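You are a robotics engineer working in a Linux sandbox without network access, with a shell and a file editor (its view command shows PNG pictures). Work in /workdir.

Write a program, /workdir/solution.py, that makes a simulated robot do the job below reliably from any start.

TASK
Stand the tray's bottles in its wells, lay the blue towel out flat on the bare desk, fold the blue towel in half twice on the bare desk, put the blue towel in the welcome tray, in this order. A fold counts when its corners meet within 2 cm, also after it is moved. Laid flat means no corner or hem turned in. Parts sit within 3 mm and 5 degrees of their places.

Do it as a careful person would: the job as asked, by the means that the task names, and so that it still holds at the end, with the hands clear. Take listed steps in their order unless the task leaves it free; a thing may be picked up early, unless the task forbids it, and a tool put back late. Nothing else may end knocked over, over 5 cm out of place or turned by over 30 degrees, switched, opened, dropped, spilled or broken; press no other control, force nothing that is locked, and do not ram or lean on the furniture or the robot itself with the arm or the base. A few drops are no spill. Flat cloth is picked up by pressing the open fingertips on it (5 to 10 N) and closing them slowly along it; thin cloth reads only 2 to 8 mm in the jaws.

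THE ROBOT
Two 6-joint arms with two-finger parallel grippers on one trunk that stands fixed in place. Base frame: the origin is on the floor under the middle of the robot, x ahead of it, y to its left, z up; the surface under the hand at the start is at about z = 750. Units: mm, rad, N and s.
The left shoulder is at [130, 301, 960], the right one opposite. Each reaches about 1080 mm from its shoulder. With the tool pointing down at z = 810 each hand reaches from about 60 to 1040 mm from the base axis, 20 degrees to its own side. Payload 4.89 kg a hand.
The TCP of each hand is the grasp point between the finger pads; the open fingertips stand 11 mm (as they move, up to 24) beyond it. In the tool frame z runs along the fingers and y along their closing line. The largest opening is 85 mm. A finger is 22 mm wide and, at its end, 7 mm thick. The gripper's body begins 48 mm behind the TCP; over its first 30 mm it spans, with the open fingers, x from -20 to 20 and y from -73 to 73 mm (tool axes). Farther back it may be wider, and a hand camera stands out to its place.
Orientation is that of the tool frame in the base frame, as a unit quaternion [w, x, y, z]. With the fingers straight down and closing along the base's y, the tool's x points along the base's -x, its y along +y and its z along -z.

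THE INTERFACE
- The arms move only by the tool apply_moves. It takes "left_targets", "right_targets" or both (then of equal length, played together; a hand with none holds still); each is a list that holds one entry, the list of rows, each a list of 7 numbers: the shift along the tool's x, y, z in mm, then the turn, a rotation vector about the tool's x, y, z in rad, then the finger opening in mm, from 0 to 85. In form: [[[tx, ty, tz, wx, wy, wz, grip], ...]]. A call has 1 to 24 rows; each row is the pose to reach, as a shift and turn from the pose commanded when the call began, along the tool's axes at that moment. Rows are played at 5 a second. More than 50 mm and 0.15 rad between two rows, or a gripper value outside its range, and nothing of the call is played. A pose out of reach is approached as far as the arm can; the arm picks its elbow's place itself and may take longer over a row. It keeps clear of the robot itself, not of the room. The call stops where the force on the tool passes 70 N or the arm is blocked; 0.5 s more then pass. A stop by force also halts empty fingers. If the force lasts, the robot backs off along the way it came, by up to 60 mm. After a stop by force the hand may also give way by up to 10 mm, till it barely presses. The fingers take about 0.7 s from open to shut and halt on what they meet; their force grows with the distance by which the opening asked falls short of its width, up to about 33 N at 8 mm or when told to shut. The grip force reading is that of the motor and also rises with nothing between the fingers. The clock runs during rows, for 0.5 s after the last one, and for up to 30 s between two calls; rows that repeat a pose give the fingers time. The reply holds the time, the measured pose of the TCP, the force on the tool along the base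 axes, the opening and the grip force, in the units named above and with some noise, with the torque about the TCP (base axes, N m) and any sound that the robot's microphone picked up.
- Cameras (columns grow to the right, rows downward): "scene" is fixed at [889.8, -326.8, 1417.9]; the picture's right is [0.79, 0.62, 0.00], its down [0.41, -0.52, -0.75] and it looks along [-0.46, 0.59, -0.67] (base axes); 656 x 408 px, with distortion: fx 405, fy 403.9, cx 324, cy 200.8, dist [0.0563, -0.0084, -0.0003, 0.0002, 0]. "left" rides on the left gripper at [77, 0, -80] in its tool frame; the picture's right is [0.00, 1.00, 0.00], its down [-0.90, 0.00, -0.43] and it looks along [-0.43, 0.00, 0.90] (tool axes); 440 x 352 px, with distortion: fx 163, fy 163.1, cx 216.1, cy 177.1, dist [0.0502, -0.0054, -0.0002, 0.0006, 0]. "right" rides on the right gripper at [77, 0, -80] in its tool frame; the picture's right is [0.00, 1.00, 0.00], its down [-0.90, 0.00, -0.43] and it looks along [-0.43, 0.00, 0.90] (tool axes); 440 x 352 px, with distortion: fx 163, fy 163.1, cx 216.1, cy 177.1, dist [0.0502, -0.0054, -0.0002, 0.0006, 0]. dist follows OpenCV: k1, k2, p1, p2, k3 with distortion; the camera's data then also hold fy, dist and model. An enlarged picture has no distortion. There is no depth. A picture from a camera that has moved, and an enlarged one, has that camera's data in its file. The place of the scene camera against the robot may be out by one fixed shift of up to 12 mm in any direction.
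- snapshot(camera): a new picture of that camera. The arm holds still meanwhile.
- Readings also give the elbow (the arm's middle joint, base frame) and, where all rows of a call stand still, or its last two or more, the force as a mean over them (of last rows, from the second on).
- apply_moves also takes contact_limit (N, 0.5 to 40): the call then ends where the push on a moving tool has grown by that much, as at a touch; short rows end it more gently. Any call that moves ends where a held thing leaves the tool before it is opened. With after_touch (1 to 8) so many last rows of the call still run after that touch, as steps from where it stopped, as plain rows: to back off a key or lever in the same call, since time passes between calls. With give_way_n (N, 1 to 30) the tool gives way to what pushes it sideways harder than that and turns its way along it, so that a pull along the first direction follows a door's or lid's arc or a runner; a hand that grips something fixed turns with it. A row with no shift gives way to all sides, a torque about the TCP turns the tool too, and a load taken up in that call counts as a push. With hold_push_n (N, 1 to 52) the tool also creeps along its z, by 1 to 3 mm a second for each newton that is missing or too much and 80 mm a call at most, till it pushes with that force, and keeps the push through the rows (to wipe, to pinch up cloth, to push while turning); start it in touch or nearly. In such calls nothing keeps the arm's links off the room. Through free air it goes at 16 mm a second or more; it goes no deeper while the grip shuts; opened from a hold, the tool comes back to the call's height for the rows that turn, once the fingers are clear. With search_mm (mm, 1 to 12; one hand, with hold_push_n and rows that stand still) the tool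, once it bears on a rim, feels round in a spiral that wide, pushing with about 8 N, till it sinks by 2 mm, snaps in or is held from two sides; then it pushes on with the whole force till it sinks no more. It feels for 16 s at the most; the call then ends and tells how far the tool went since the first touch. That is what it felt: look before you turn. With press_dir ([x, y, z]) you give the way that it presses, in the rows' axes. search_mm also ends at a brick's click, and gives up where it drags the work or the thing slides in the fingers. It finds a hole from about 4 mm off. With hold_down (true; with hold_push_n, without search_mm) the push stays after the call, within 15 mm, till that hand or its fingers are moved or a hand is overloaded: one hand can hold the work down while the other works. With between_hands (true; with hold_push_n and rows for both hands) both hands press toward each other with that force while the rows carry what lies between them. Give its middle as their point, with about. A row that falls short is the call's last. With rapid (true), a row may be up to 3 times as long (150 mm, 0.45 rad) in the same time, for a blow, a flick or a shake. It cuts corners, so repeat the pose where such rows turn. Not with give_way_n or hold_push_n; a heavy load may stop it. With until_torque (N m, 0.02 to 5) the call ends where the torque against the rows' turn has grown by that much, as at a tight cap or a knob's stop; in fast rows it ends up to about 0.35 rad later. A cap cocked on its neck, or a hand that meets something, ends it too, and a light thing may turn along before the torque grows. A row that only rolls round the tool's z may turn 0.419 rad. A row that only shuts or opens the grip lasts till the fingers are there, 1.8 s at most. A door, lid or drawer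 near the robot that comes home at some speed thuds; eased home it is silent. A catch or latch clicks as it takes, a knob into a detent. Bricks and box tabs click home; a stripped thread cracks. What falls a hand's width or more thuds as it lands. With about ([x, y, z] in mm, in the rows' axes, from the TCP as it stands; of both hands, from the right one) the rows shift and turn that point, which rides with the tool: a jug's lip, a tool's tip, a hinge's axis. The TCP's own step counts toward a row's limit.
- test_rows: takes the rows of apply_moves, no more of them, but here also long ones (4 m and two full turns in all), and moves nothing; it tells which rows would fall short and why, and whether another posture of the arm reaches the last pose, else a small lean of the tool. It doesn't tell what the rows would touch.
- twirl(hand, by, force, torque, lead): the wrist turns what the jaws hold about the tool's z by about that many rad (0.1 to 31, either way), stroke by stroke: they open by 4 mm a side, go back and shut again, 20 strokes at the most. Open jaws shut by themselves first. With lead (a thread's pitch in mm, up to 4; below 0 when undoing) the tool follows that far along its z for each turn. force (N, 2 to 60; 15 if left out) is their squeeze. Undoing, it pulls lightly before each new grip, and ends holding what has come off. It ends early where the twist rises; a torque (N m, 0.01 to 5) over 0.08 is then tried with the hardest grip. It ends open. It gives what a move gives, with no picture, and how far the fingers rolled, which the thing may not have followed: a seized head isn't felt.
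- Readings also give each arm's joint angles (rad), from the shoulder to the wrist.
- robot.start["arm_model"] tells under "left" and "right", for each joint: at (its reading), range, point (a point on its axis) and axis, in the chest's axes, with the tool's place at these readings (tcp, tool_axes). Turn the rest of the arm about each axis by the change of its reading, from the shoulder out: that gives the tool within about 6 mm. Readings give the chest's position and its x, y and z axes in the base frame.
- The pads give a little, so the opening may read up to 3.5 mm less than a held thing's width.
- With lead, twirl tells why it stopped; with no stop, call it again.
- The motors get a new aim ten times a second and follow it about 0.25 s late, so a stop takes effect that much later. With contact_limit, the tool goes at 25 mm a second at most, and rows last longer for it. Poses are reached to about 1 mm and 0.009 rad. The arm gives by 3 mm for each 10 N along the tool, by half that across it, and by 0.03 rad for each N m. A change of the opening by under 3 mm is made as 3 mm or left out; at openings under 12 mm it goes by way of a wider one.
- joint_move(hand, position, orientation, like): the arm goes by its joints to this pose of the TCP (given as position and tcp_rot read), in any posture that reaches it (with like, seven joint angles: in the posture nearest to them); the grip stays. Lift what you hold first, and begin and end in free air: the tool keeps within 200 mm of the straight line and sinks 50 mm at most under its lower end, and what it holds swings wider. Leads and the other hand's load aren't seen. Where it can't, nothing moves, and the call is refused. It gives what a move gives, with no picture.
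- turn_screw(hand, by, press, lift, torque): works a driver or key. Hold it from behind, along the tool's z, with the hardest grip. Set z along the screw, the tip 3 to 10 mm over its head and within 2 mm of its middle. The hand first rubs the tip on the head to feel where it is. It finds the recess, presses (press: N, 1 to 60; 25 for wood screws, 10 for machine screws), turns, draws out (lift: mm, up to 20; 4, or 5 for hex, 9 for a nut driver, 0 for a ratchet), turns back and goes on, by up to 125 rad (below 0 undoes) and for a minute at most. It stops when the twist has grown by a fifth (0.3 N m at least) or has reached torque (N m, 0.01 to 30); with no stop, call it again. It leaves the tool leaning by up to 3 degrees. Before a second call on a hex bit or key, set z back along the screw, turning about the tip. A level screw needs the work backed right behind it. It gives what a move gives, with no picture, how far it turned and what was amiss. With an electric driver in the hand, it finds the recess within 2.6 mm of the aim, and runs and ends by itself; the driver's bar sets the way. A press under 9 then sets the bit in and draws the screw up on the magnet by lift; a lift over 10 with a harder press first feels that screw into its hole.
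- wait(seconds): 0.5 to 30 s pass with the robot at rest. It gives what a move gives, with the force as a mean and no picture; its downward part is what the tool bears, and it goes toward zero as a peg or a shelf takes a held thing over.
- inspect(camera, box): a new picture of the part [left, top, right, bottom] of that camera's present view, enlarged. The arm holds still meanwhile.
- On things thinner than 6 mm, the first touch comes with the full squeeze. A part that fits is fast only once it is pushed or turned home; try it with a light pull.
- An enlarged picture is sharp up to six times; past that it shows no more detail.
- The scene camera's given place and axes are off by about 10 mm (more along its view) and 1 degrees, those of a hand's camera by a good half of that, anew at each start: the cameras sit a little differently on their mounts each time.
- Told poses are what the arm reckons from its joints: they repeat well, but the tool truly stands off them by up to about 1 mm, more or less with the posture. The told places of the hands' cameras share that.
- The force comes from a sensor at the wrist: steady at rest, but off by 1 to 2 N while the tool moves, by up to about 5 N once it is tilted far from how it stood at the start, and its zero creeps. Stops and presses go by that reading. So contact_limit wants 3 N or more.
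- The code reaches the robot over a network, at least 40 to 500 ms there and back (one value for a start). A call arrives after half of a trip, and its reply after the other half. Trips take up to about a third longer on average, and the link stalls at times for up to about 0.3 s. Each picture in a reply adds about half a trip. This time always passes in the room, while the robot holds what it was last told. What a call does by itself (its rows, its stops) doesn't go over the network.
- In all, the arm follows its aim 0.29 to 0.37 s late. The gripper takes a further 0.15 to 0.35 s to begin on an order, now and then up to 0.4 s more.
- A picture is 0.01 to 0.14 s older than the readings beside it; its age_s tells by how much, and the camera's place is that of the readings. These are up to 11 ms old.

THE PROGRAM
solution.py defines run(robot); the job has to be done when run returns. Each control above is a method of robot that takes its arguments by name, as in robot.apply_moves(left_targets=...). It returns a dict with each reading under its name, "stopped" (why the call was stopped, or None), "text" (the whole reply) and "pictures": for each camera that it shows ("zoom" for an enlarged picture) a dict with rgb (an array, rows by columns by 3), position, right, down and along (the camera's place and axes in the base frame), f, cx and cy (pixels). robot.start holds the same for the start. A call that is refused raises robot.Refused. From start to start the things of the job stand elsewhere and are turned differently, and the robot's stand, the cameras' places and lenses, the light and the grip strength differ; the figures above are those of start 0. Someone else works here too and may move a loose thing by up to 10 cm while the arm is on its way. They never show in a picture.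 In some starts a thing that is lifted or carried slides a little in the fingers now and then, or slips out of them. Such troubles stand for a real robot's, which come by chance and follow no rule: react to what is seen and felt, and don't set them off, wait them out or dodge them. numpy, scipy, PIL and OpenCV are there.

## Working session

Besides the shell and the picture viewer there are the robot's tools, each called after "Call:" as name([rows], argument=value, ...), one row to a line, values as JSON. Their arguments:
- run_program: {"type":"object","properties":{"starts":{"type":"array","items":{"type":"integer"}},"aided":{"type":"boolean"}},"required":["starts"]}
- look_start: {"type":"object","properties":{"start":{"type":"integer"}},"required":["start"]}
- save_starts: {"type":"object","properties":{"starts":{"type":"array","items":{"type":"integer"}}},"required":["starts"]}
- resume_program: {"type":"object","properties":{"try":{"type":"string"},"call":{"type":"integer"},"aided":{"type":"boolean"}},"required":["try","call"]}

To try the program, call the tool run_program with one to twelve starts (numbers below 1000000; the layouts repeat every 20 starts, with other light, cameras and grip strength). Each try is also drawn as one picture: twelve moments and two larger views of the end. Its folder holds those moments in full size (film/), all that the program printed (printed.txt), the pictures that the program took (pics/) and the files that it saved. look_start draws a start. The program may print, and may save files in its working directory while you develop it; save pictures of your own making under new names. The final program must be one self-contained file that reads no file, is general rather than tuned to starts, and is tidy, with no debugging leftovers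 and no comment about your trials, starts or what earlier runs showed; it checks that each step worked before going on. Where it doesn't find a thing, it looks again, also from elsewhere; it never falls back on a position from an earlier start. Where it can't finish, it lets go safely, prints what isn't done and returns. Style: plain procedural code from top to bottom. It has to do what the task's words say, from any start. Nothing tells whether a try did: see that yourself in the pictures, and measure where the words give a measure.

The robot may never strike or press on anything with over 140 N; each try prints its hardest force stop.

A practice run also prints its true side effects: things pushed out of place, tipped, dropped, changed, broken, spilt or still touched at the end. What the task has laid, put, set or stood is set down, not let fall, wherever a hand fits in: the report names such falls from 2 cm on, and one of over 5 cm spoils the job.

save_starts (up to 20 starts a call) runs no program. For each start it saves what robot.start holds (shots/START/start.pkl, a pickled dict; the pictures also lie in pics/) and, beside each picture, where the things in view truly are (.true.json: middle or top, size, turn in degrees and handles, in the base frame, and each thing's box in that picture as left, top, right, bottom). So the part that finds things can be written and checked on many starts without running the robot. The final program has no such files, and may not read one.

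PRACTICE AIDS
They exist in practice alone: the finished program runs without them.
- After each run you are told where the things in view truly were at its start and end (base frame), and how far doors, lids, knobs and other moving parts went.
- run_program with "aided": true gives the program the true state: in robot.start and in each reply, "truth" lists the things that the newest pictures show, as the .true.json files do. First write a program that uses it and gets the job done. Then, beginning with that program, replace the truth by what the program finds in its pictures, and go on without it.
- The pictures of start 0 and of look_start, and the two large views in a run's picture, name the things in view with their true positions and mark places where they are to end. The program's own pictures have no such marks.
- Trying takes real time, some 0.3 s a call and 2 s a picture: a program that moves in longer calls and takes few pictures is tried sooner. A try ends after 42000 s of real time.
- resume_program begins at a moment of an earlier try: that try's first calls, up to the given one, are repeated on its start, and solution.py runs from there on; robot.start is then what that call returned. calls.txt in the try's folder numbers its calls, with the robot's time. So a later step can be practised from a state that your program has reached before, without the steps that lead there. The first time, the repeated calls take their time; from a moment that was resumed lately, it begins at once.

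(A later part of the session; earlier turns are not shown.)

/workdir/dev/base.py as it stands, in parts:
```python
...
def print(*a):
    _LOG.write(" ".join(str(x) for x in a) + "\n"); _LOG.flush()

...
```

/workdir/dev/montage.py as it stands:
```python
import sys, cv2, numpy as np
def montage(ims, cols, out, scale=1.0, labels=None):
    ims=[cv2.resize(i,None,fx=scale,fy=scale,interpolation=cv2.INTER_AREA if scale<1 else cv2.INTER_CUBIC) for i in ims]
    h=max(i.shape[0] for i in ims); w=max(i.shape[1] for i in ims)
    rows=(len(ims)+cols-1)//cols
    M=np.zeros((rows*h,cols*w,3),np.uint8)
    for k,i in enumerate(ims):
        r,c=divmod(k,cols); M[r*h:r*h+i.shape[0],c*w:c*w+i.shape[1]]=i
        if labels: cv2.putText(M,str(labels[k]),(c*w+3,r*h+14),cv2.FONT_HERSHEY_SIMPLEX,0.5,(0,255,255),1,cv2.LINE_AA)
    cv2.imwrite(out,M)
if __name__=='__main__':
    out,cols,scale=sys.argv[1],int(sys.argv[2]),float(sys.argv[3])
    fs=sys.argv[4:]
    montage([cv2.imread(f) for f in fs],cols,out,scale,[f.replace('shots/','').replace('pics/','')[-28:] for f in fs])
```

Call:
run_program(starts=[0,3,4,8,13,15], aided=true)

```text
start 0: the program ran to its end; ended at 182 s after 71 calls; force stops 0; side effects: none; picture: runs/006_start0/film.png
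truly, at the start (base frame, mm): welcome tray middle [592.0, 103.0, 764.0], turned -86.0 degrees; mouthwash bottle middle [565.0, 206.0, 798.0], turned -86.0 degrees; mouthwash bottle middle [615.0, 138.0, 798.0], turned -86.0 degrees; mouthwash bottle middle [580.0, 63.0, 798.0], turned -86.0 degrees; blue towel middle [641.0, 472.0, 771.0], its own corners [[656.0, 516.0, 753.0], [717.0, 399.0, 753.0], [638.0, 362.0, 753.0], [549.0, 562.0, 753.0]], 29% lying open; bare desk top [665.0, 294.0, 750.0], turned -90.0 degrees; welcome tray top [590.0, 136.0, 756.0], turned -86.0 degrees; white box middle [863.0, 50.0, 825.0], turned -93.0 degrees
truly, at the end (base frame, mm): welcome tray middle [592.0, 103.0, 764.0], turned -86.0 degrees; mouthwash bottle middle [565.0, 206.0, 798.0], turned -86.0 degrees; mouthwash bottle middle [615.0, 138.0, 798.0], turned -86.0 degrees; mouthwash bottle middle [580.0, 63.0, 798.0], turned -86.0 degrees; blue towel middle [604.0, 750.0, 760.0], its own corners [[613.0, 665.0, 756.0], [399.0, 789.0, 703.0], [455.0, 696.0, 772.0], [758.0, 728.0, 769.0]], 45% lying open; bare desk top [665.0, 294.0, 750.0], turned -90.0 degrees; welcome tray top [590.0, 136.0, 756.0], turned -86.0 degrees

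start 3: the program ran to its end; ended at 160 s after 70 calls; force stops 0; side effects: none; picture: runs/006_start3/film.png
truly, at the start (base frame, mm): welcome tray middle [647.0, 2.0, 764.0], turned -94.0 degrees; mouthwash bottle middle [633.0, 108.0, 798.0], turned -94.0 degrees; mouthwash bottle middle [673.0, 34.0, 798.0], turned -94.0 degrees; mouthwash bottle middle [629.0, -36.0, 798.0], turned -94.0 degrees; blue towel middle [664.0, 366.0, 770.0], its own corners [[672.0, 411.0, 753.0], [738.0, 304.0, 753.0], [665.0, 242.0, 761.0], [562.0, 442.0, 753.0]], 30% lying open; bare desk top [715.0, 194.0, 750.0], turned -90.0 degrees; welcome tray top [649.0, 35.0, 756.0], turned -94.0 degrees; white box middle [912.0, -50.0, 825.0], turned -93.0 degrees
truly, at the end (base frame, mm): welcome tray middle [647.0, 2.0, 764.0], turned -94.0 degrees; mouthwash bottle middle [633.0, 108.0, 798.0], turned -94.0 degrees; mouthwash bottle middle [673.0, 34.0, 798.0], turned -94.0 degrees; mouthwash bottle middle [629.0, -36.0, 798.0], turned -94.0 degrees; blue towel middle [669.0, 641.0, 759.0], its own corners [[685.0, 626.0, 764.0], [475.0, 638.0, 720.0], [489.0, 615.0, 753.0], [880.0, 569.0, 756.0]], 47% lying open; bare desk top [715.0, 194.0, 750.0], turned -90.0 degrees; welcome tray top [649.0, 35.0, 756.0], turned -94.0 degrees

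start 4: the program ran to its end; ended at 172 s after 71 calls; force stops 0; side effects: none; picture: runs/006_start4/film.png
truly, at the start (base frame, mm): welcome tray middle [575.0, 53.0, 764.0], turned -89.0 degrees; mouthwash bottle middle [552.0, 158.0, 798.0], turned -89.0 degrees; mouthwash bottle middle [599.0, 87.0, 798.0], turned -89.0 degrees; mouthwash bottle middle [561.0, 14.0, 798.0], turned -89.0 degrees; blue towel middle [635.0, 427.0, 771.0], its own corners [[638.0, 474.0, 753.0], [706.0, 362.0, 753.0], [641.0, 311.0, 754.0], [526.0, 510.0, 753.0]], 28% lying open; bare desk top [665.0, 244.0, 750.0], turned -90.0 degrees; welcome tray top [574.0, 86.0, 756.0], turned -89.0 degrees; white box middle [862.0, 0.0, 825.0], turned -93.0 degrees
truly, at the end (base frame, mm): welcome tray middle [575.0, 53.0, 764.0], turned -89.0 degrees; mouthwash bottle middle [552.0, 158.0, 798.0], turned -89.0 degrees; mouthwash bottle middle [599.0, 87.0, 798.0], turned -89.0 degrees; mouthwash bottle middle [561.0, 14.0, 798.0], turned -89.0 degrees; blue towel middle [694.0, 479.0, 755.0], its own corners [[524.0, 310.0, 753.0], [587.0, 541.0, 753.0], [870.0, 620.0, 753.0], [819.0, 279.0, 755.0]], 84% lying open; bare desk top [665.0, 244.0, 750.0], turned -90.0 degrees; welcome tray top [574.0, 86.0, 756.0], turned -89.0 degrees

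start 8: the program ran to its end; ended at 159 s after 70 calls; force stops 0; side effects: none; picture: runs/006_start8/film.png
truly, at the start (base frame, mm): welcome tray middle [587.0, 2.0, 764.0], turned -92.0 degrees; mouthwash bottle middle [570.0, 108.0, 798.0], turned -92.0 degrees; mouthwash bottle middle [613.0, 35.0, 798.0], turned -92.0 degrees; mouthwash bottle middle [571.0, -36.0, 798.0], turned -92.0 degrees; blue towel middle [620.0, 375.0, 772.0], its own corners [[626.0, 423.0, 753.0], [694.0, 312.0, 753.0], [633.0, 253.0, 771.0], [517.0, 467.0, 753.0]], 30% lying open; bare desk top [665.0, 194.0, 750.0], turned -90.0 degrees; welcome tray top [588.0, 35.0, 756.0], turned -92.0 degrees
truly, at the end (base frame, mm): welcome tray middle [589.0, 3.0, 764.0], turned -91.0 degrees; mouthwash bottle middle [572.0, 109.0, 798.0], turned -91.0 degrees; mouthwash bottle middle [615.0, 36.0, 798.0], turned -91.0 degrees; mouthwash bottle middle [573.0, -35.0, 798.0], turned -92.0 degrees; blue towel middle [626.0, 483.0, 763.0], its own corners [[554.0, 658.0, 756.0], [610.0, 343.0, 759.0], [591.0, 298.0, 753.0], [581.0, 508.0, 755.0]], 38% lying open; bare desk top [665.0, 194.0, 750.0], turned -90.0 degrees; welcome tray top [590.0, 36.0, 756.0], turned -91.0 degrees

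start 13: the program ran to its end; ended at 155 s after 69 calls; force stops 0; side effects: dental sachet was pushed out of place; picture: runs/006_start13/film.png
truly, at the start (base frame, mm): welcome tray middle [517.0, 40.0, 764.0], turned -90.0 degrees; mouthwash bottle middle [496.0, 145.0, 798.0], turned -90.0 degrees; mouthwash bottle middle [542.0, 73.0, 798.0], turned -90.0 degrees; mouthwash bottle middle [502.0, 1.0, 798.0], turned -90.0 degrees; blue towel middle [605.0, 416.0, 771.0], its own corners [[613.0, 463.0, 753.0], [676.0, 350.0, 754.0], [613.0, 300.0, 755.0], [508.0, 508.0, 753.0]], 30% lying open; bare desk top [615.0, 244.0, 750.0], turned -90.0 degrees; welcome tray top [517.0, 73.0, 756.0], turned -90.0 degrees; white box middle [812.0, 0.0, 825.0], turned -93.0 degrees
truly, at the end (base frame, mm): welcome tray middle [517.0, 40.0, 764.0], turned -90.0 degrees; mouthwash bottle middle [496.0, 145.0, 798.0], turned -90.0 degrees; mouthwash bottle middle [542.0, 73.0, 798.0], turned -90.0 degrees; mouthwash bottle middle [502.0, 1.0, 798.0], turned -90.0 degrees; blue towel middle [631.0, 438.0, 755.0], its own corners [[492.0, 612.0, 777.0], [484.0, 258.0, 756.0], [779.0, 258.0, 754.0], [671.0, 568.0, 769.0]], 80% lying open; bare desk top [615.0, 244.0, 750.0], turned -90.0 degrees; welcome tray top [517.0, 73.0, 756.0], turned -90.0 degrees

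start 15: the program ran to its end; ended at 173 s after 70 calls; force stops 0; side effects: none; picture: runs/006_start15/film.png
truly, at the start (base frame, mm): welcome tray middle [552.0, 70.0, 764.0], turned -93.0 degrees; mouthwash bottle middle [537.0, 175.0, 798.0], turned -93.0 degrees; mouthwash bottle middle [579.0, 101.0, 798.0], turned -93.0 degrees; mouthwash bottle middle [536.0, 31.0, 798.0], turned -93.0 degrees; blue towel middle [599.0, 384.0, 770.0], its own corners [[608.0, 431.0, 753.0], [671.0, 322.0, 754.0], [608.0, 260.0, 757.0], [505.0, 478.0, 753.0]], 31% lying open; bare desk top [615.0, 194.0, 750.0], turned -90.0 degrees; welcome tray top [554.0, 103.0, 756.0], turned -93.0 degrees; white box middle [812.0, -50.0, 825.0], turned -93.0 degrees
truly, at the end (base frame, mm): welcome tray middle [552.0, 70.0, 764.0], turned -93.0 degrees; mouthwash bottle middle [537.0, 175.0, 798.0], turned -93.0 degrees; mouthwash bottle middle [579.0, 101.0, 798.0], turned -93.0 degrees; mouthwash bottle middle [536.0, 31.0, 798.0], turned -93.0 degrees; blue towel middle [725.0, 433.0, 758.0], its own corners [[635.0, 234.0, 753.0], [598.0, 476.0, 753.0], [833.0, 633.0, 753.0], [787.0, 288.0, 754.0]], 50% lying open; bare desk top [615.0, 194.0, 750.0], turned -90.0 degrees; welcome tray top [554.0, 103.0, 756.0], turned -93.0 degrees
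```

```bash
cd /workdir; for s in 0 3 4 8 13 15; do echo == $s; grep -E "shaken|hang |front|B-TCP|tip err|^\[|  w " runs/006_start$s/log.txt | sed -e 's/ rel .*open/ open/' -e 's/|r .*//' -e 's/F=.*//' | tr '\n' ';' | cut -c1-1100; echo; done; cat > dev/mp.py <<'E'
import sys,pickle,cv2,glob
sys.path.insert(0,'/workdir/dev')
from montage import montage
out,cols,scale=sys.argv[1],int(sys.argv[2]),float(sys.argv[3])
ims=[];lab=[]
for f in sys.argv[4:]:
    if f.endswith('.pkl'):
        pic=pickle.load(open(f,'rb'))[0]; im=pic['rgb'][...,::-1].copy()
        if pic['down'][2]>0.3: im=im[::-1,::-1].copy()
    else: im=cv2.imread(f)
    ims.append(im); lab.append(f.split('start')[-1].replace('pics/','')[:-4])
montage(ims,cols,out,scale,lab)
E
python3 dev/mp.py view/a.png 11 0.5 $(for s in 0 3 4 8 13 15; do for n in shaken0 shaken1 shaken2 turn0 turn1 turn2 turn3 turn4 turn5 turn6 turn7; do echo runs/006_start$s/$n.pkl; done; done); python3 dev/mp.py view/b.png 6 0.72 $(for k in 2 3; do for s in 0 3 4 8 13 15; do grep -l '"along": \[0.2' runs/006_start$s/pics/*zoom.json | sed -n ${k}p | sed s/json/png/; done; done; for s in 0 3 4 8 13 15; do echo runs/006_start$s/post.pkl; done;  for s in 0 3 4 8 13 15; do ls runs/006_start$s/pics/*zoom.png | tail -1; done)
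```

```text
== 0
[grab] t=11.8  |l [607 483 798] o=8.0 ;  hang dist [277 220 167 193] open 0.15;  shaken dist [276 226 167 193] open 0.14;  tip err 13.0;[pinch left] t=48.7  |l [676 474 782] o=7.2 ;  hang dist [313  52 289 450] open 0.14;  shaken dist [313  53 290 452] open 0.15;  tip err 31.0;[pinch left] t=85.0  |l [667 412 780] o=7.7 ;  hang dist [194 441 370  37] open 0.12;  shaken dist [191 443 371  38] open 0.12;  front dist [192 444 374  45] open 0.12;[horn] t=145.4  |l [ 552  378 1270] o=4.5 ;  B-TCP [36. 18. -1.];[taut] t=161.0  |l [ 407  758 1130] o=4.5 ;  w 434.5 [[388, 689, 930], [516, 658, 756], [398, 715, 747], [392, 750, 1072]];[laid] t=170.9  |l [778 753 792] o=4.5 ;

== 3
[grab] t=10.7  |l [639 370 798] o=8.0 ;  hang dist [271 238 175 200] open 0.13;  shaken dist [271 246 174 201] open 0.13;  tip err 3.0;[pinch left] t=45.0  |l [700 356 780] o=6.7 ;  hang dist [344  11 254 468] open 0.14;  shaken dist [347  11 255 472] open 0.15;  tip err 68.0;[pinch left] t=78.0  |l [757 328 784] o=6.7 ;  hang dist [165 427 387  88] open 0.14;  shaken dist [165 430 387  88] open 0.14;  front dist [166 431 393  94] open 0.14;[horn] t=126.6  |l [ 602  277 1270] o=4.0 ;  B-TCP [-1. 56.  3.];[taut] t=141.9  |l [ 457  657 1131] o=4.0 ;  w 434.0 [[439, 703, 959], [438, 655, 686], [480, 580, 751], [472, 615, 1031]];[laid] t=151.0  |l [842 651 792] o=4.0 ;

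== 4
[grab] t=11.9  |l [619 430 799] o=8.4 ;  hang dist [258 189 128 206] open 0.13;  shaken dist [265 189 128 206] open 0.14;  tip err 4.0;[pinch left] t=43.3  |l [694 400 777] o=2.9 ;  hang dist [ 18 347 476 274] open 0.09;  shaken dist [ 18 347 479 274] open 0.1;  tip err 7.0;[pinch left] t=81.5  |l [672 315 780] o=7.9 ;  hang dist [462 257  12 355] open 0.08;  shaken dist [463 258  11 354] open 0.09;  front dist [468 262   9 357] open 0.09;[horn] t=140.9  |l [ 552  328 1270] o=6.8 ;  B-TCP [ 4.  6. -6.];[taut] t=152.7 stopped in row 6 (left hand): the force on the too |l [ 408  626 1130] o=7.3 ;  w 351.6 [[408, 282, 834], [423, 493, 889], [399, 618, 1116], [407, 271, 1119]];[laid] t=163.0 stopped in row 6 (right hand): the arm was blocked |l [784 619 798] o=6.8 ;

== 8
[grab] t=9.4  |l [596 382 798] o=7.6 ;  hang dist [267 201 115 209] open 0.13;  shaken dist [267 197 115 210] open 0.14;  tip err 6.0;[pinch left] t=42.4  |l [686 358 781] o=7.6 ;  hang dist [ 20 382 486 251] open 0.14;  shaken dist [ 19 382 484 250] open 0.12;  tip err 6.0;[pinch left] t=78.6  |l [610 340 779] o=6.5 ;  hang dist [366 170 182 243] open 0.38;  shaken dist [366 170 182 244] open 0.38;  front dist [628 504 504 552] open 0.38;[horn] t=124.8  |l [ 553  277 1269] o=0.0 ;  B-TCP [  88.  109. -105.];[taut] t=140.8  |l [ 407  658 1130] o=0.0 ;  w 434.0 [[554, 658, 756], [610, 343, 759], [591, 298, 753], [581, 508, 755]];[laid] t=150.2  |l [792 652 792] o=0.0 ;

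== 13
[grab] t=11.2  |l [587 432 798] o=8.9 ;  hang dist [247 234 188 198] open 0.14;  shaken dist [252 234 188 200] open 0.14;  tip err 10.0;[pinch left] t=46.0  |l [647 397 782] o=6.7 ;  hang dist [ 25  40 280 247] open 0.12;  shaken dist [ 26  40 277 246] open 0.11;  tip err 112.0;[pinch left] t=79.9  |l [651 359 780] o=7.7 ;  hang dist [295 397 263  98] open 0.12;  shaken dist [297 399 262  97] open 0.12;  front dist [298 403 260  97] open 0.12;[horn] t=130.3  |l [ 502  315 1270] o=6.0 ;  B-TCP [ 2.  2. -6.];[taut] t=136.8 stopped in row 5 (left hand): the force on the too |l [ 358  514 1130] o=4.8 ;  w 253.2 [[355, 555, 819], [342, 249, 837], [359, 259, 1125], [285, 540, 1053]];[laid] t=147.1  |l [742 509 790] o=4.8 ;

== 15
[grab] t=11.2  |l [573 385 798] o=8.0 ;  hang dist [275 197 118 213] open 0.14;  shaken dist [275 198 118 215] open 0.14;  tip err 8.0;[pinch left] t=42.6  |l [533 426 778] o=2.4 ;  hang dist [  6 387 500 283] open 0.11;  shaken dist [  6 385 500 287] open 0.1;  tip err 10.0;[pinch left] t=81.0  |l [588 345 779] o=8.0 ;  hang dist [467 270  11 356] open 0.1;  shaken dist [468 270  12 357] open 0.09;  front dist [472 267  12 357] open 0.1;[horn] t=138.8  |l [ 502  344 1270] o=6.8 ;  B-TCP [ 0.  2. -6.];[taut] t=151.8 stopped in row 5 (left hand): the force on the too |l [ 357  639 1129] o=7.2 ;  w 349.20000000000005 [[317, 259, 985], [378, 444, 937], [354, 632, 1104], [359, 293, 1124]];[laid] t=162.1  |l [741 634 794] o=7.2 ;
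```

View /workdir/view/a.png

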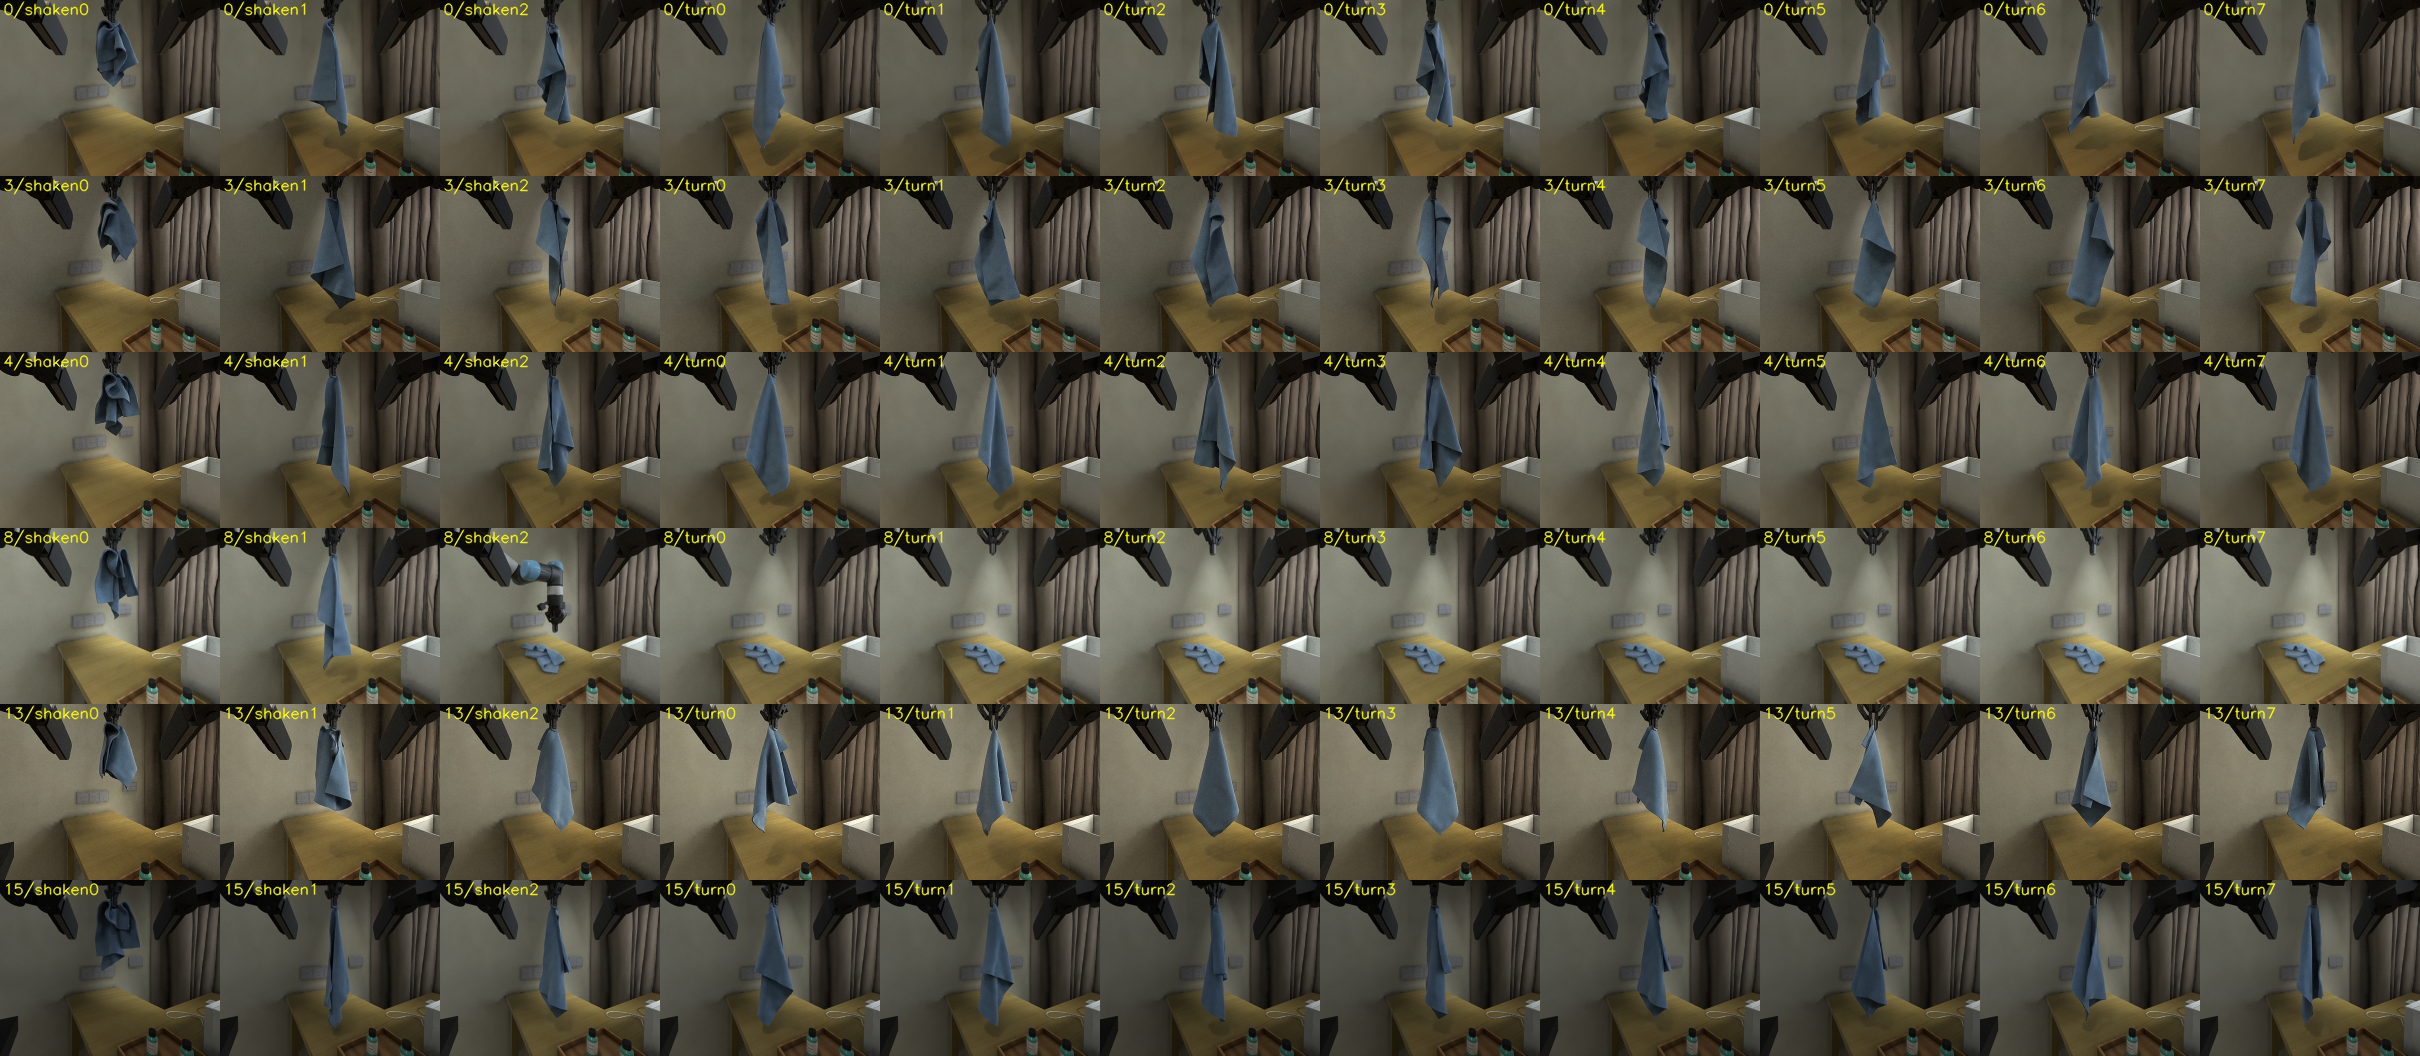

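View /workdir/view/b.png

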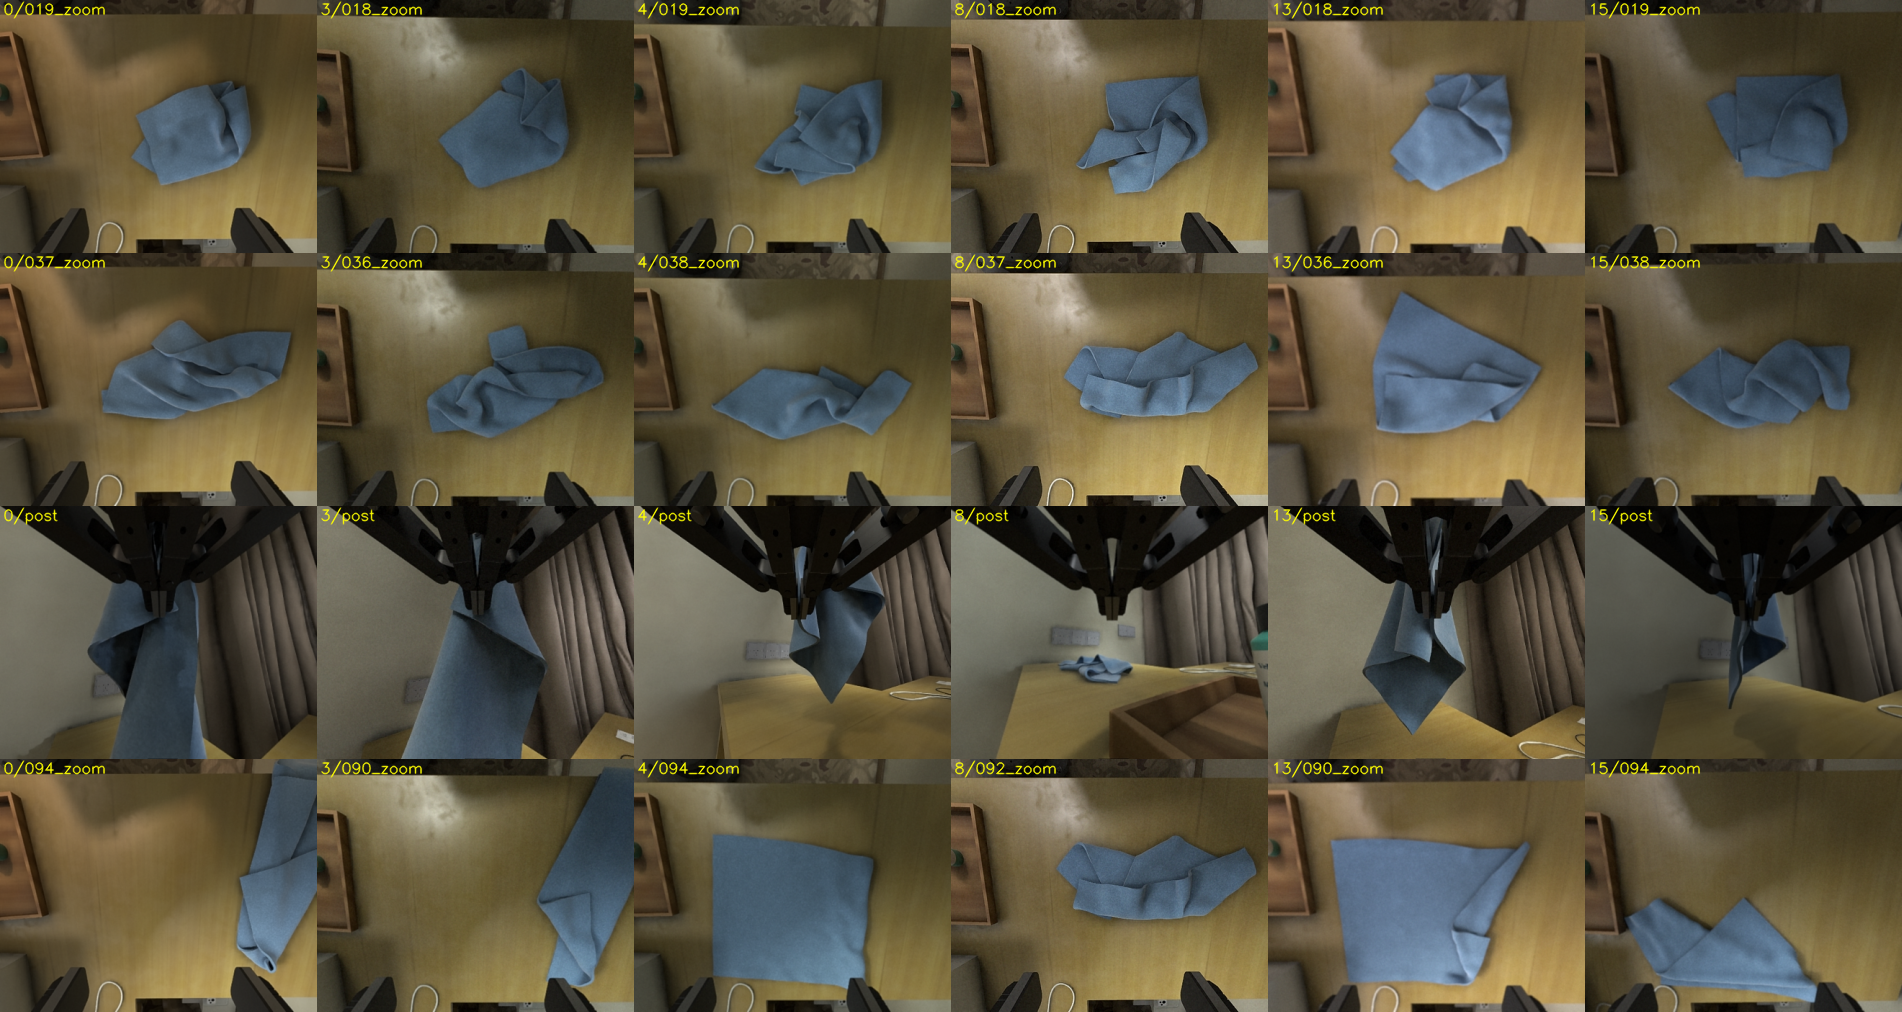

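```bash
cd /workdir; sed -n 20,34p runs/006_start8/calls.txt | tr '\n' ';'; echo; cat runs/006_start8/printed.txt | head; grep -il sachet -r runs/*/log.txt runs/*/printed.txt shots/*/pics/*.json | head -3; python3 - <<'E'
import pickle,glob
seen={}
for f in glob.glob('runs/006_start13/*.pkl'):
    t=pickle.load(open(f,'rb'))[1]
    for o in t: seen[o['name']]=(o.get('centre') or o.get('top'),o.get('size'))
print(seen)
E
```

```text
20 47.5 s inspect;21 50.8 s apply_moves;22 50.8 s inspect;23 53.2 s apply_moves;24 58.5 s apply_moves;25 60.3 s apply_moves;26 63.7 s apply_moves;27 63.7 s inspect;28 66.7 s apply_moves;29 67.8 s apply_moves;30 69.3 s apply_moves;31 78.6 s apply_moves;32 80.1 s apply_moves;33 80.1 s inspect;34 83.3 s apply_moves;
{'welcome tray': ([517.0, 73.0, 756.0], [248.0, 194.0]), 'mouthwash bottle': ([502.0, 1.0, 798.0], [30.0, 30.0, 84.0]), 'blue towel': ([509.0, 318.0, 1068.0], None), 'bare desk': ([615.0, 244.0, 750.0], [1260.0, 426.0])}
```

View /workdir/runs/006_start13/film.png

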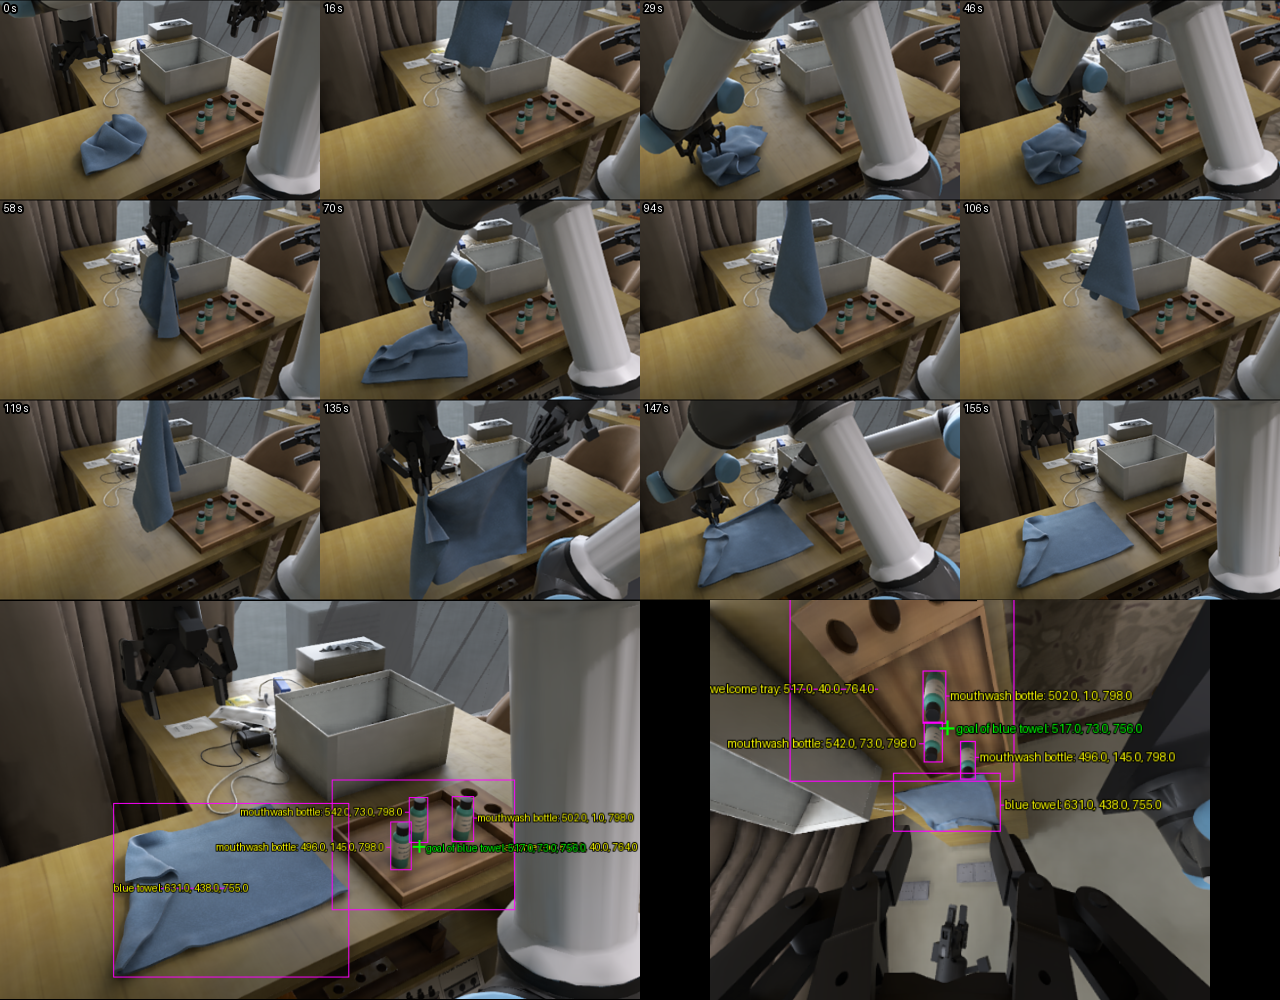

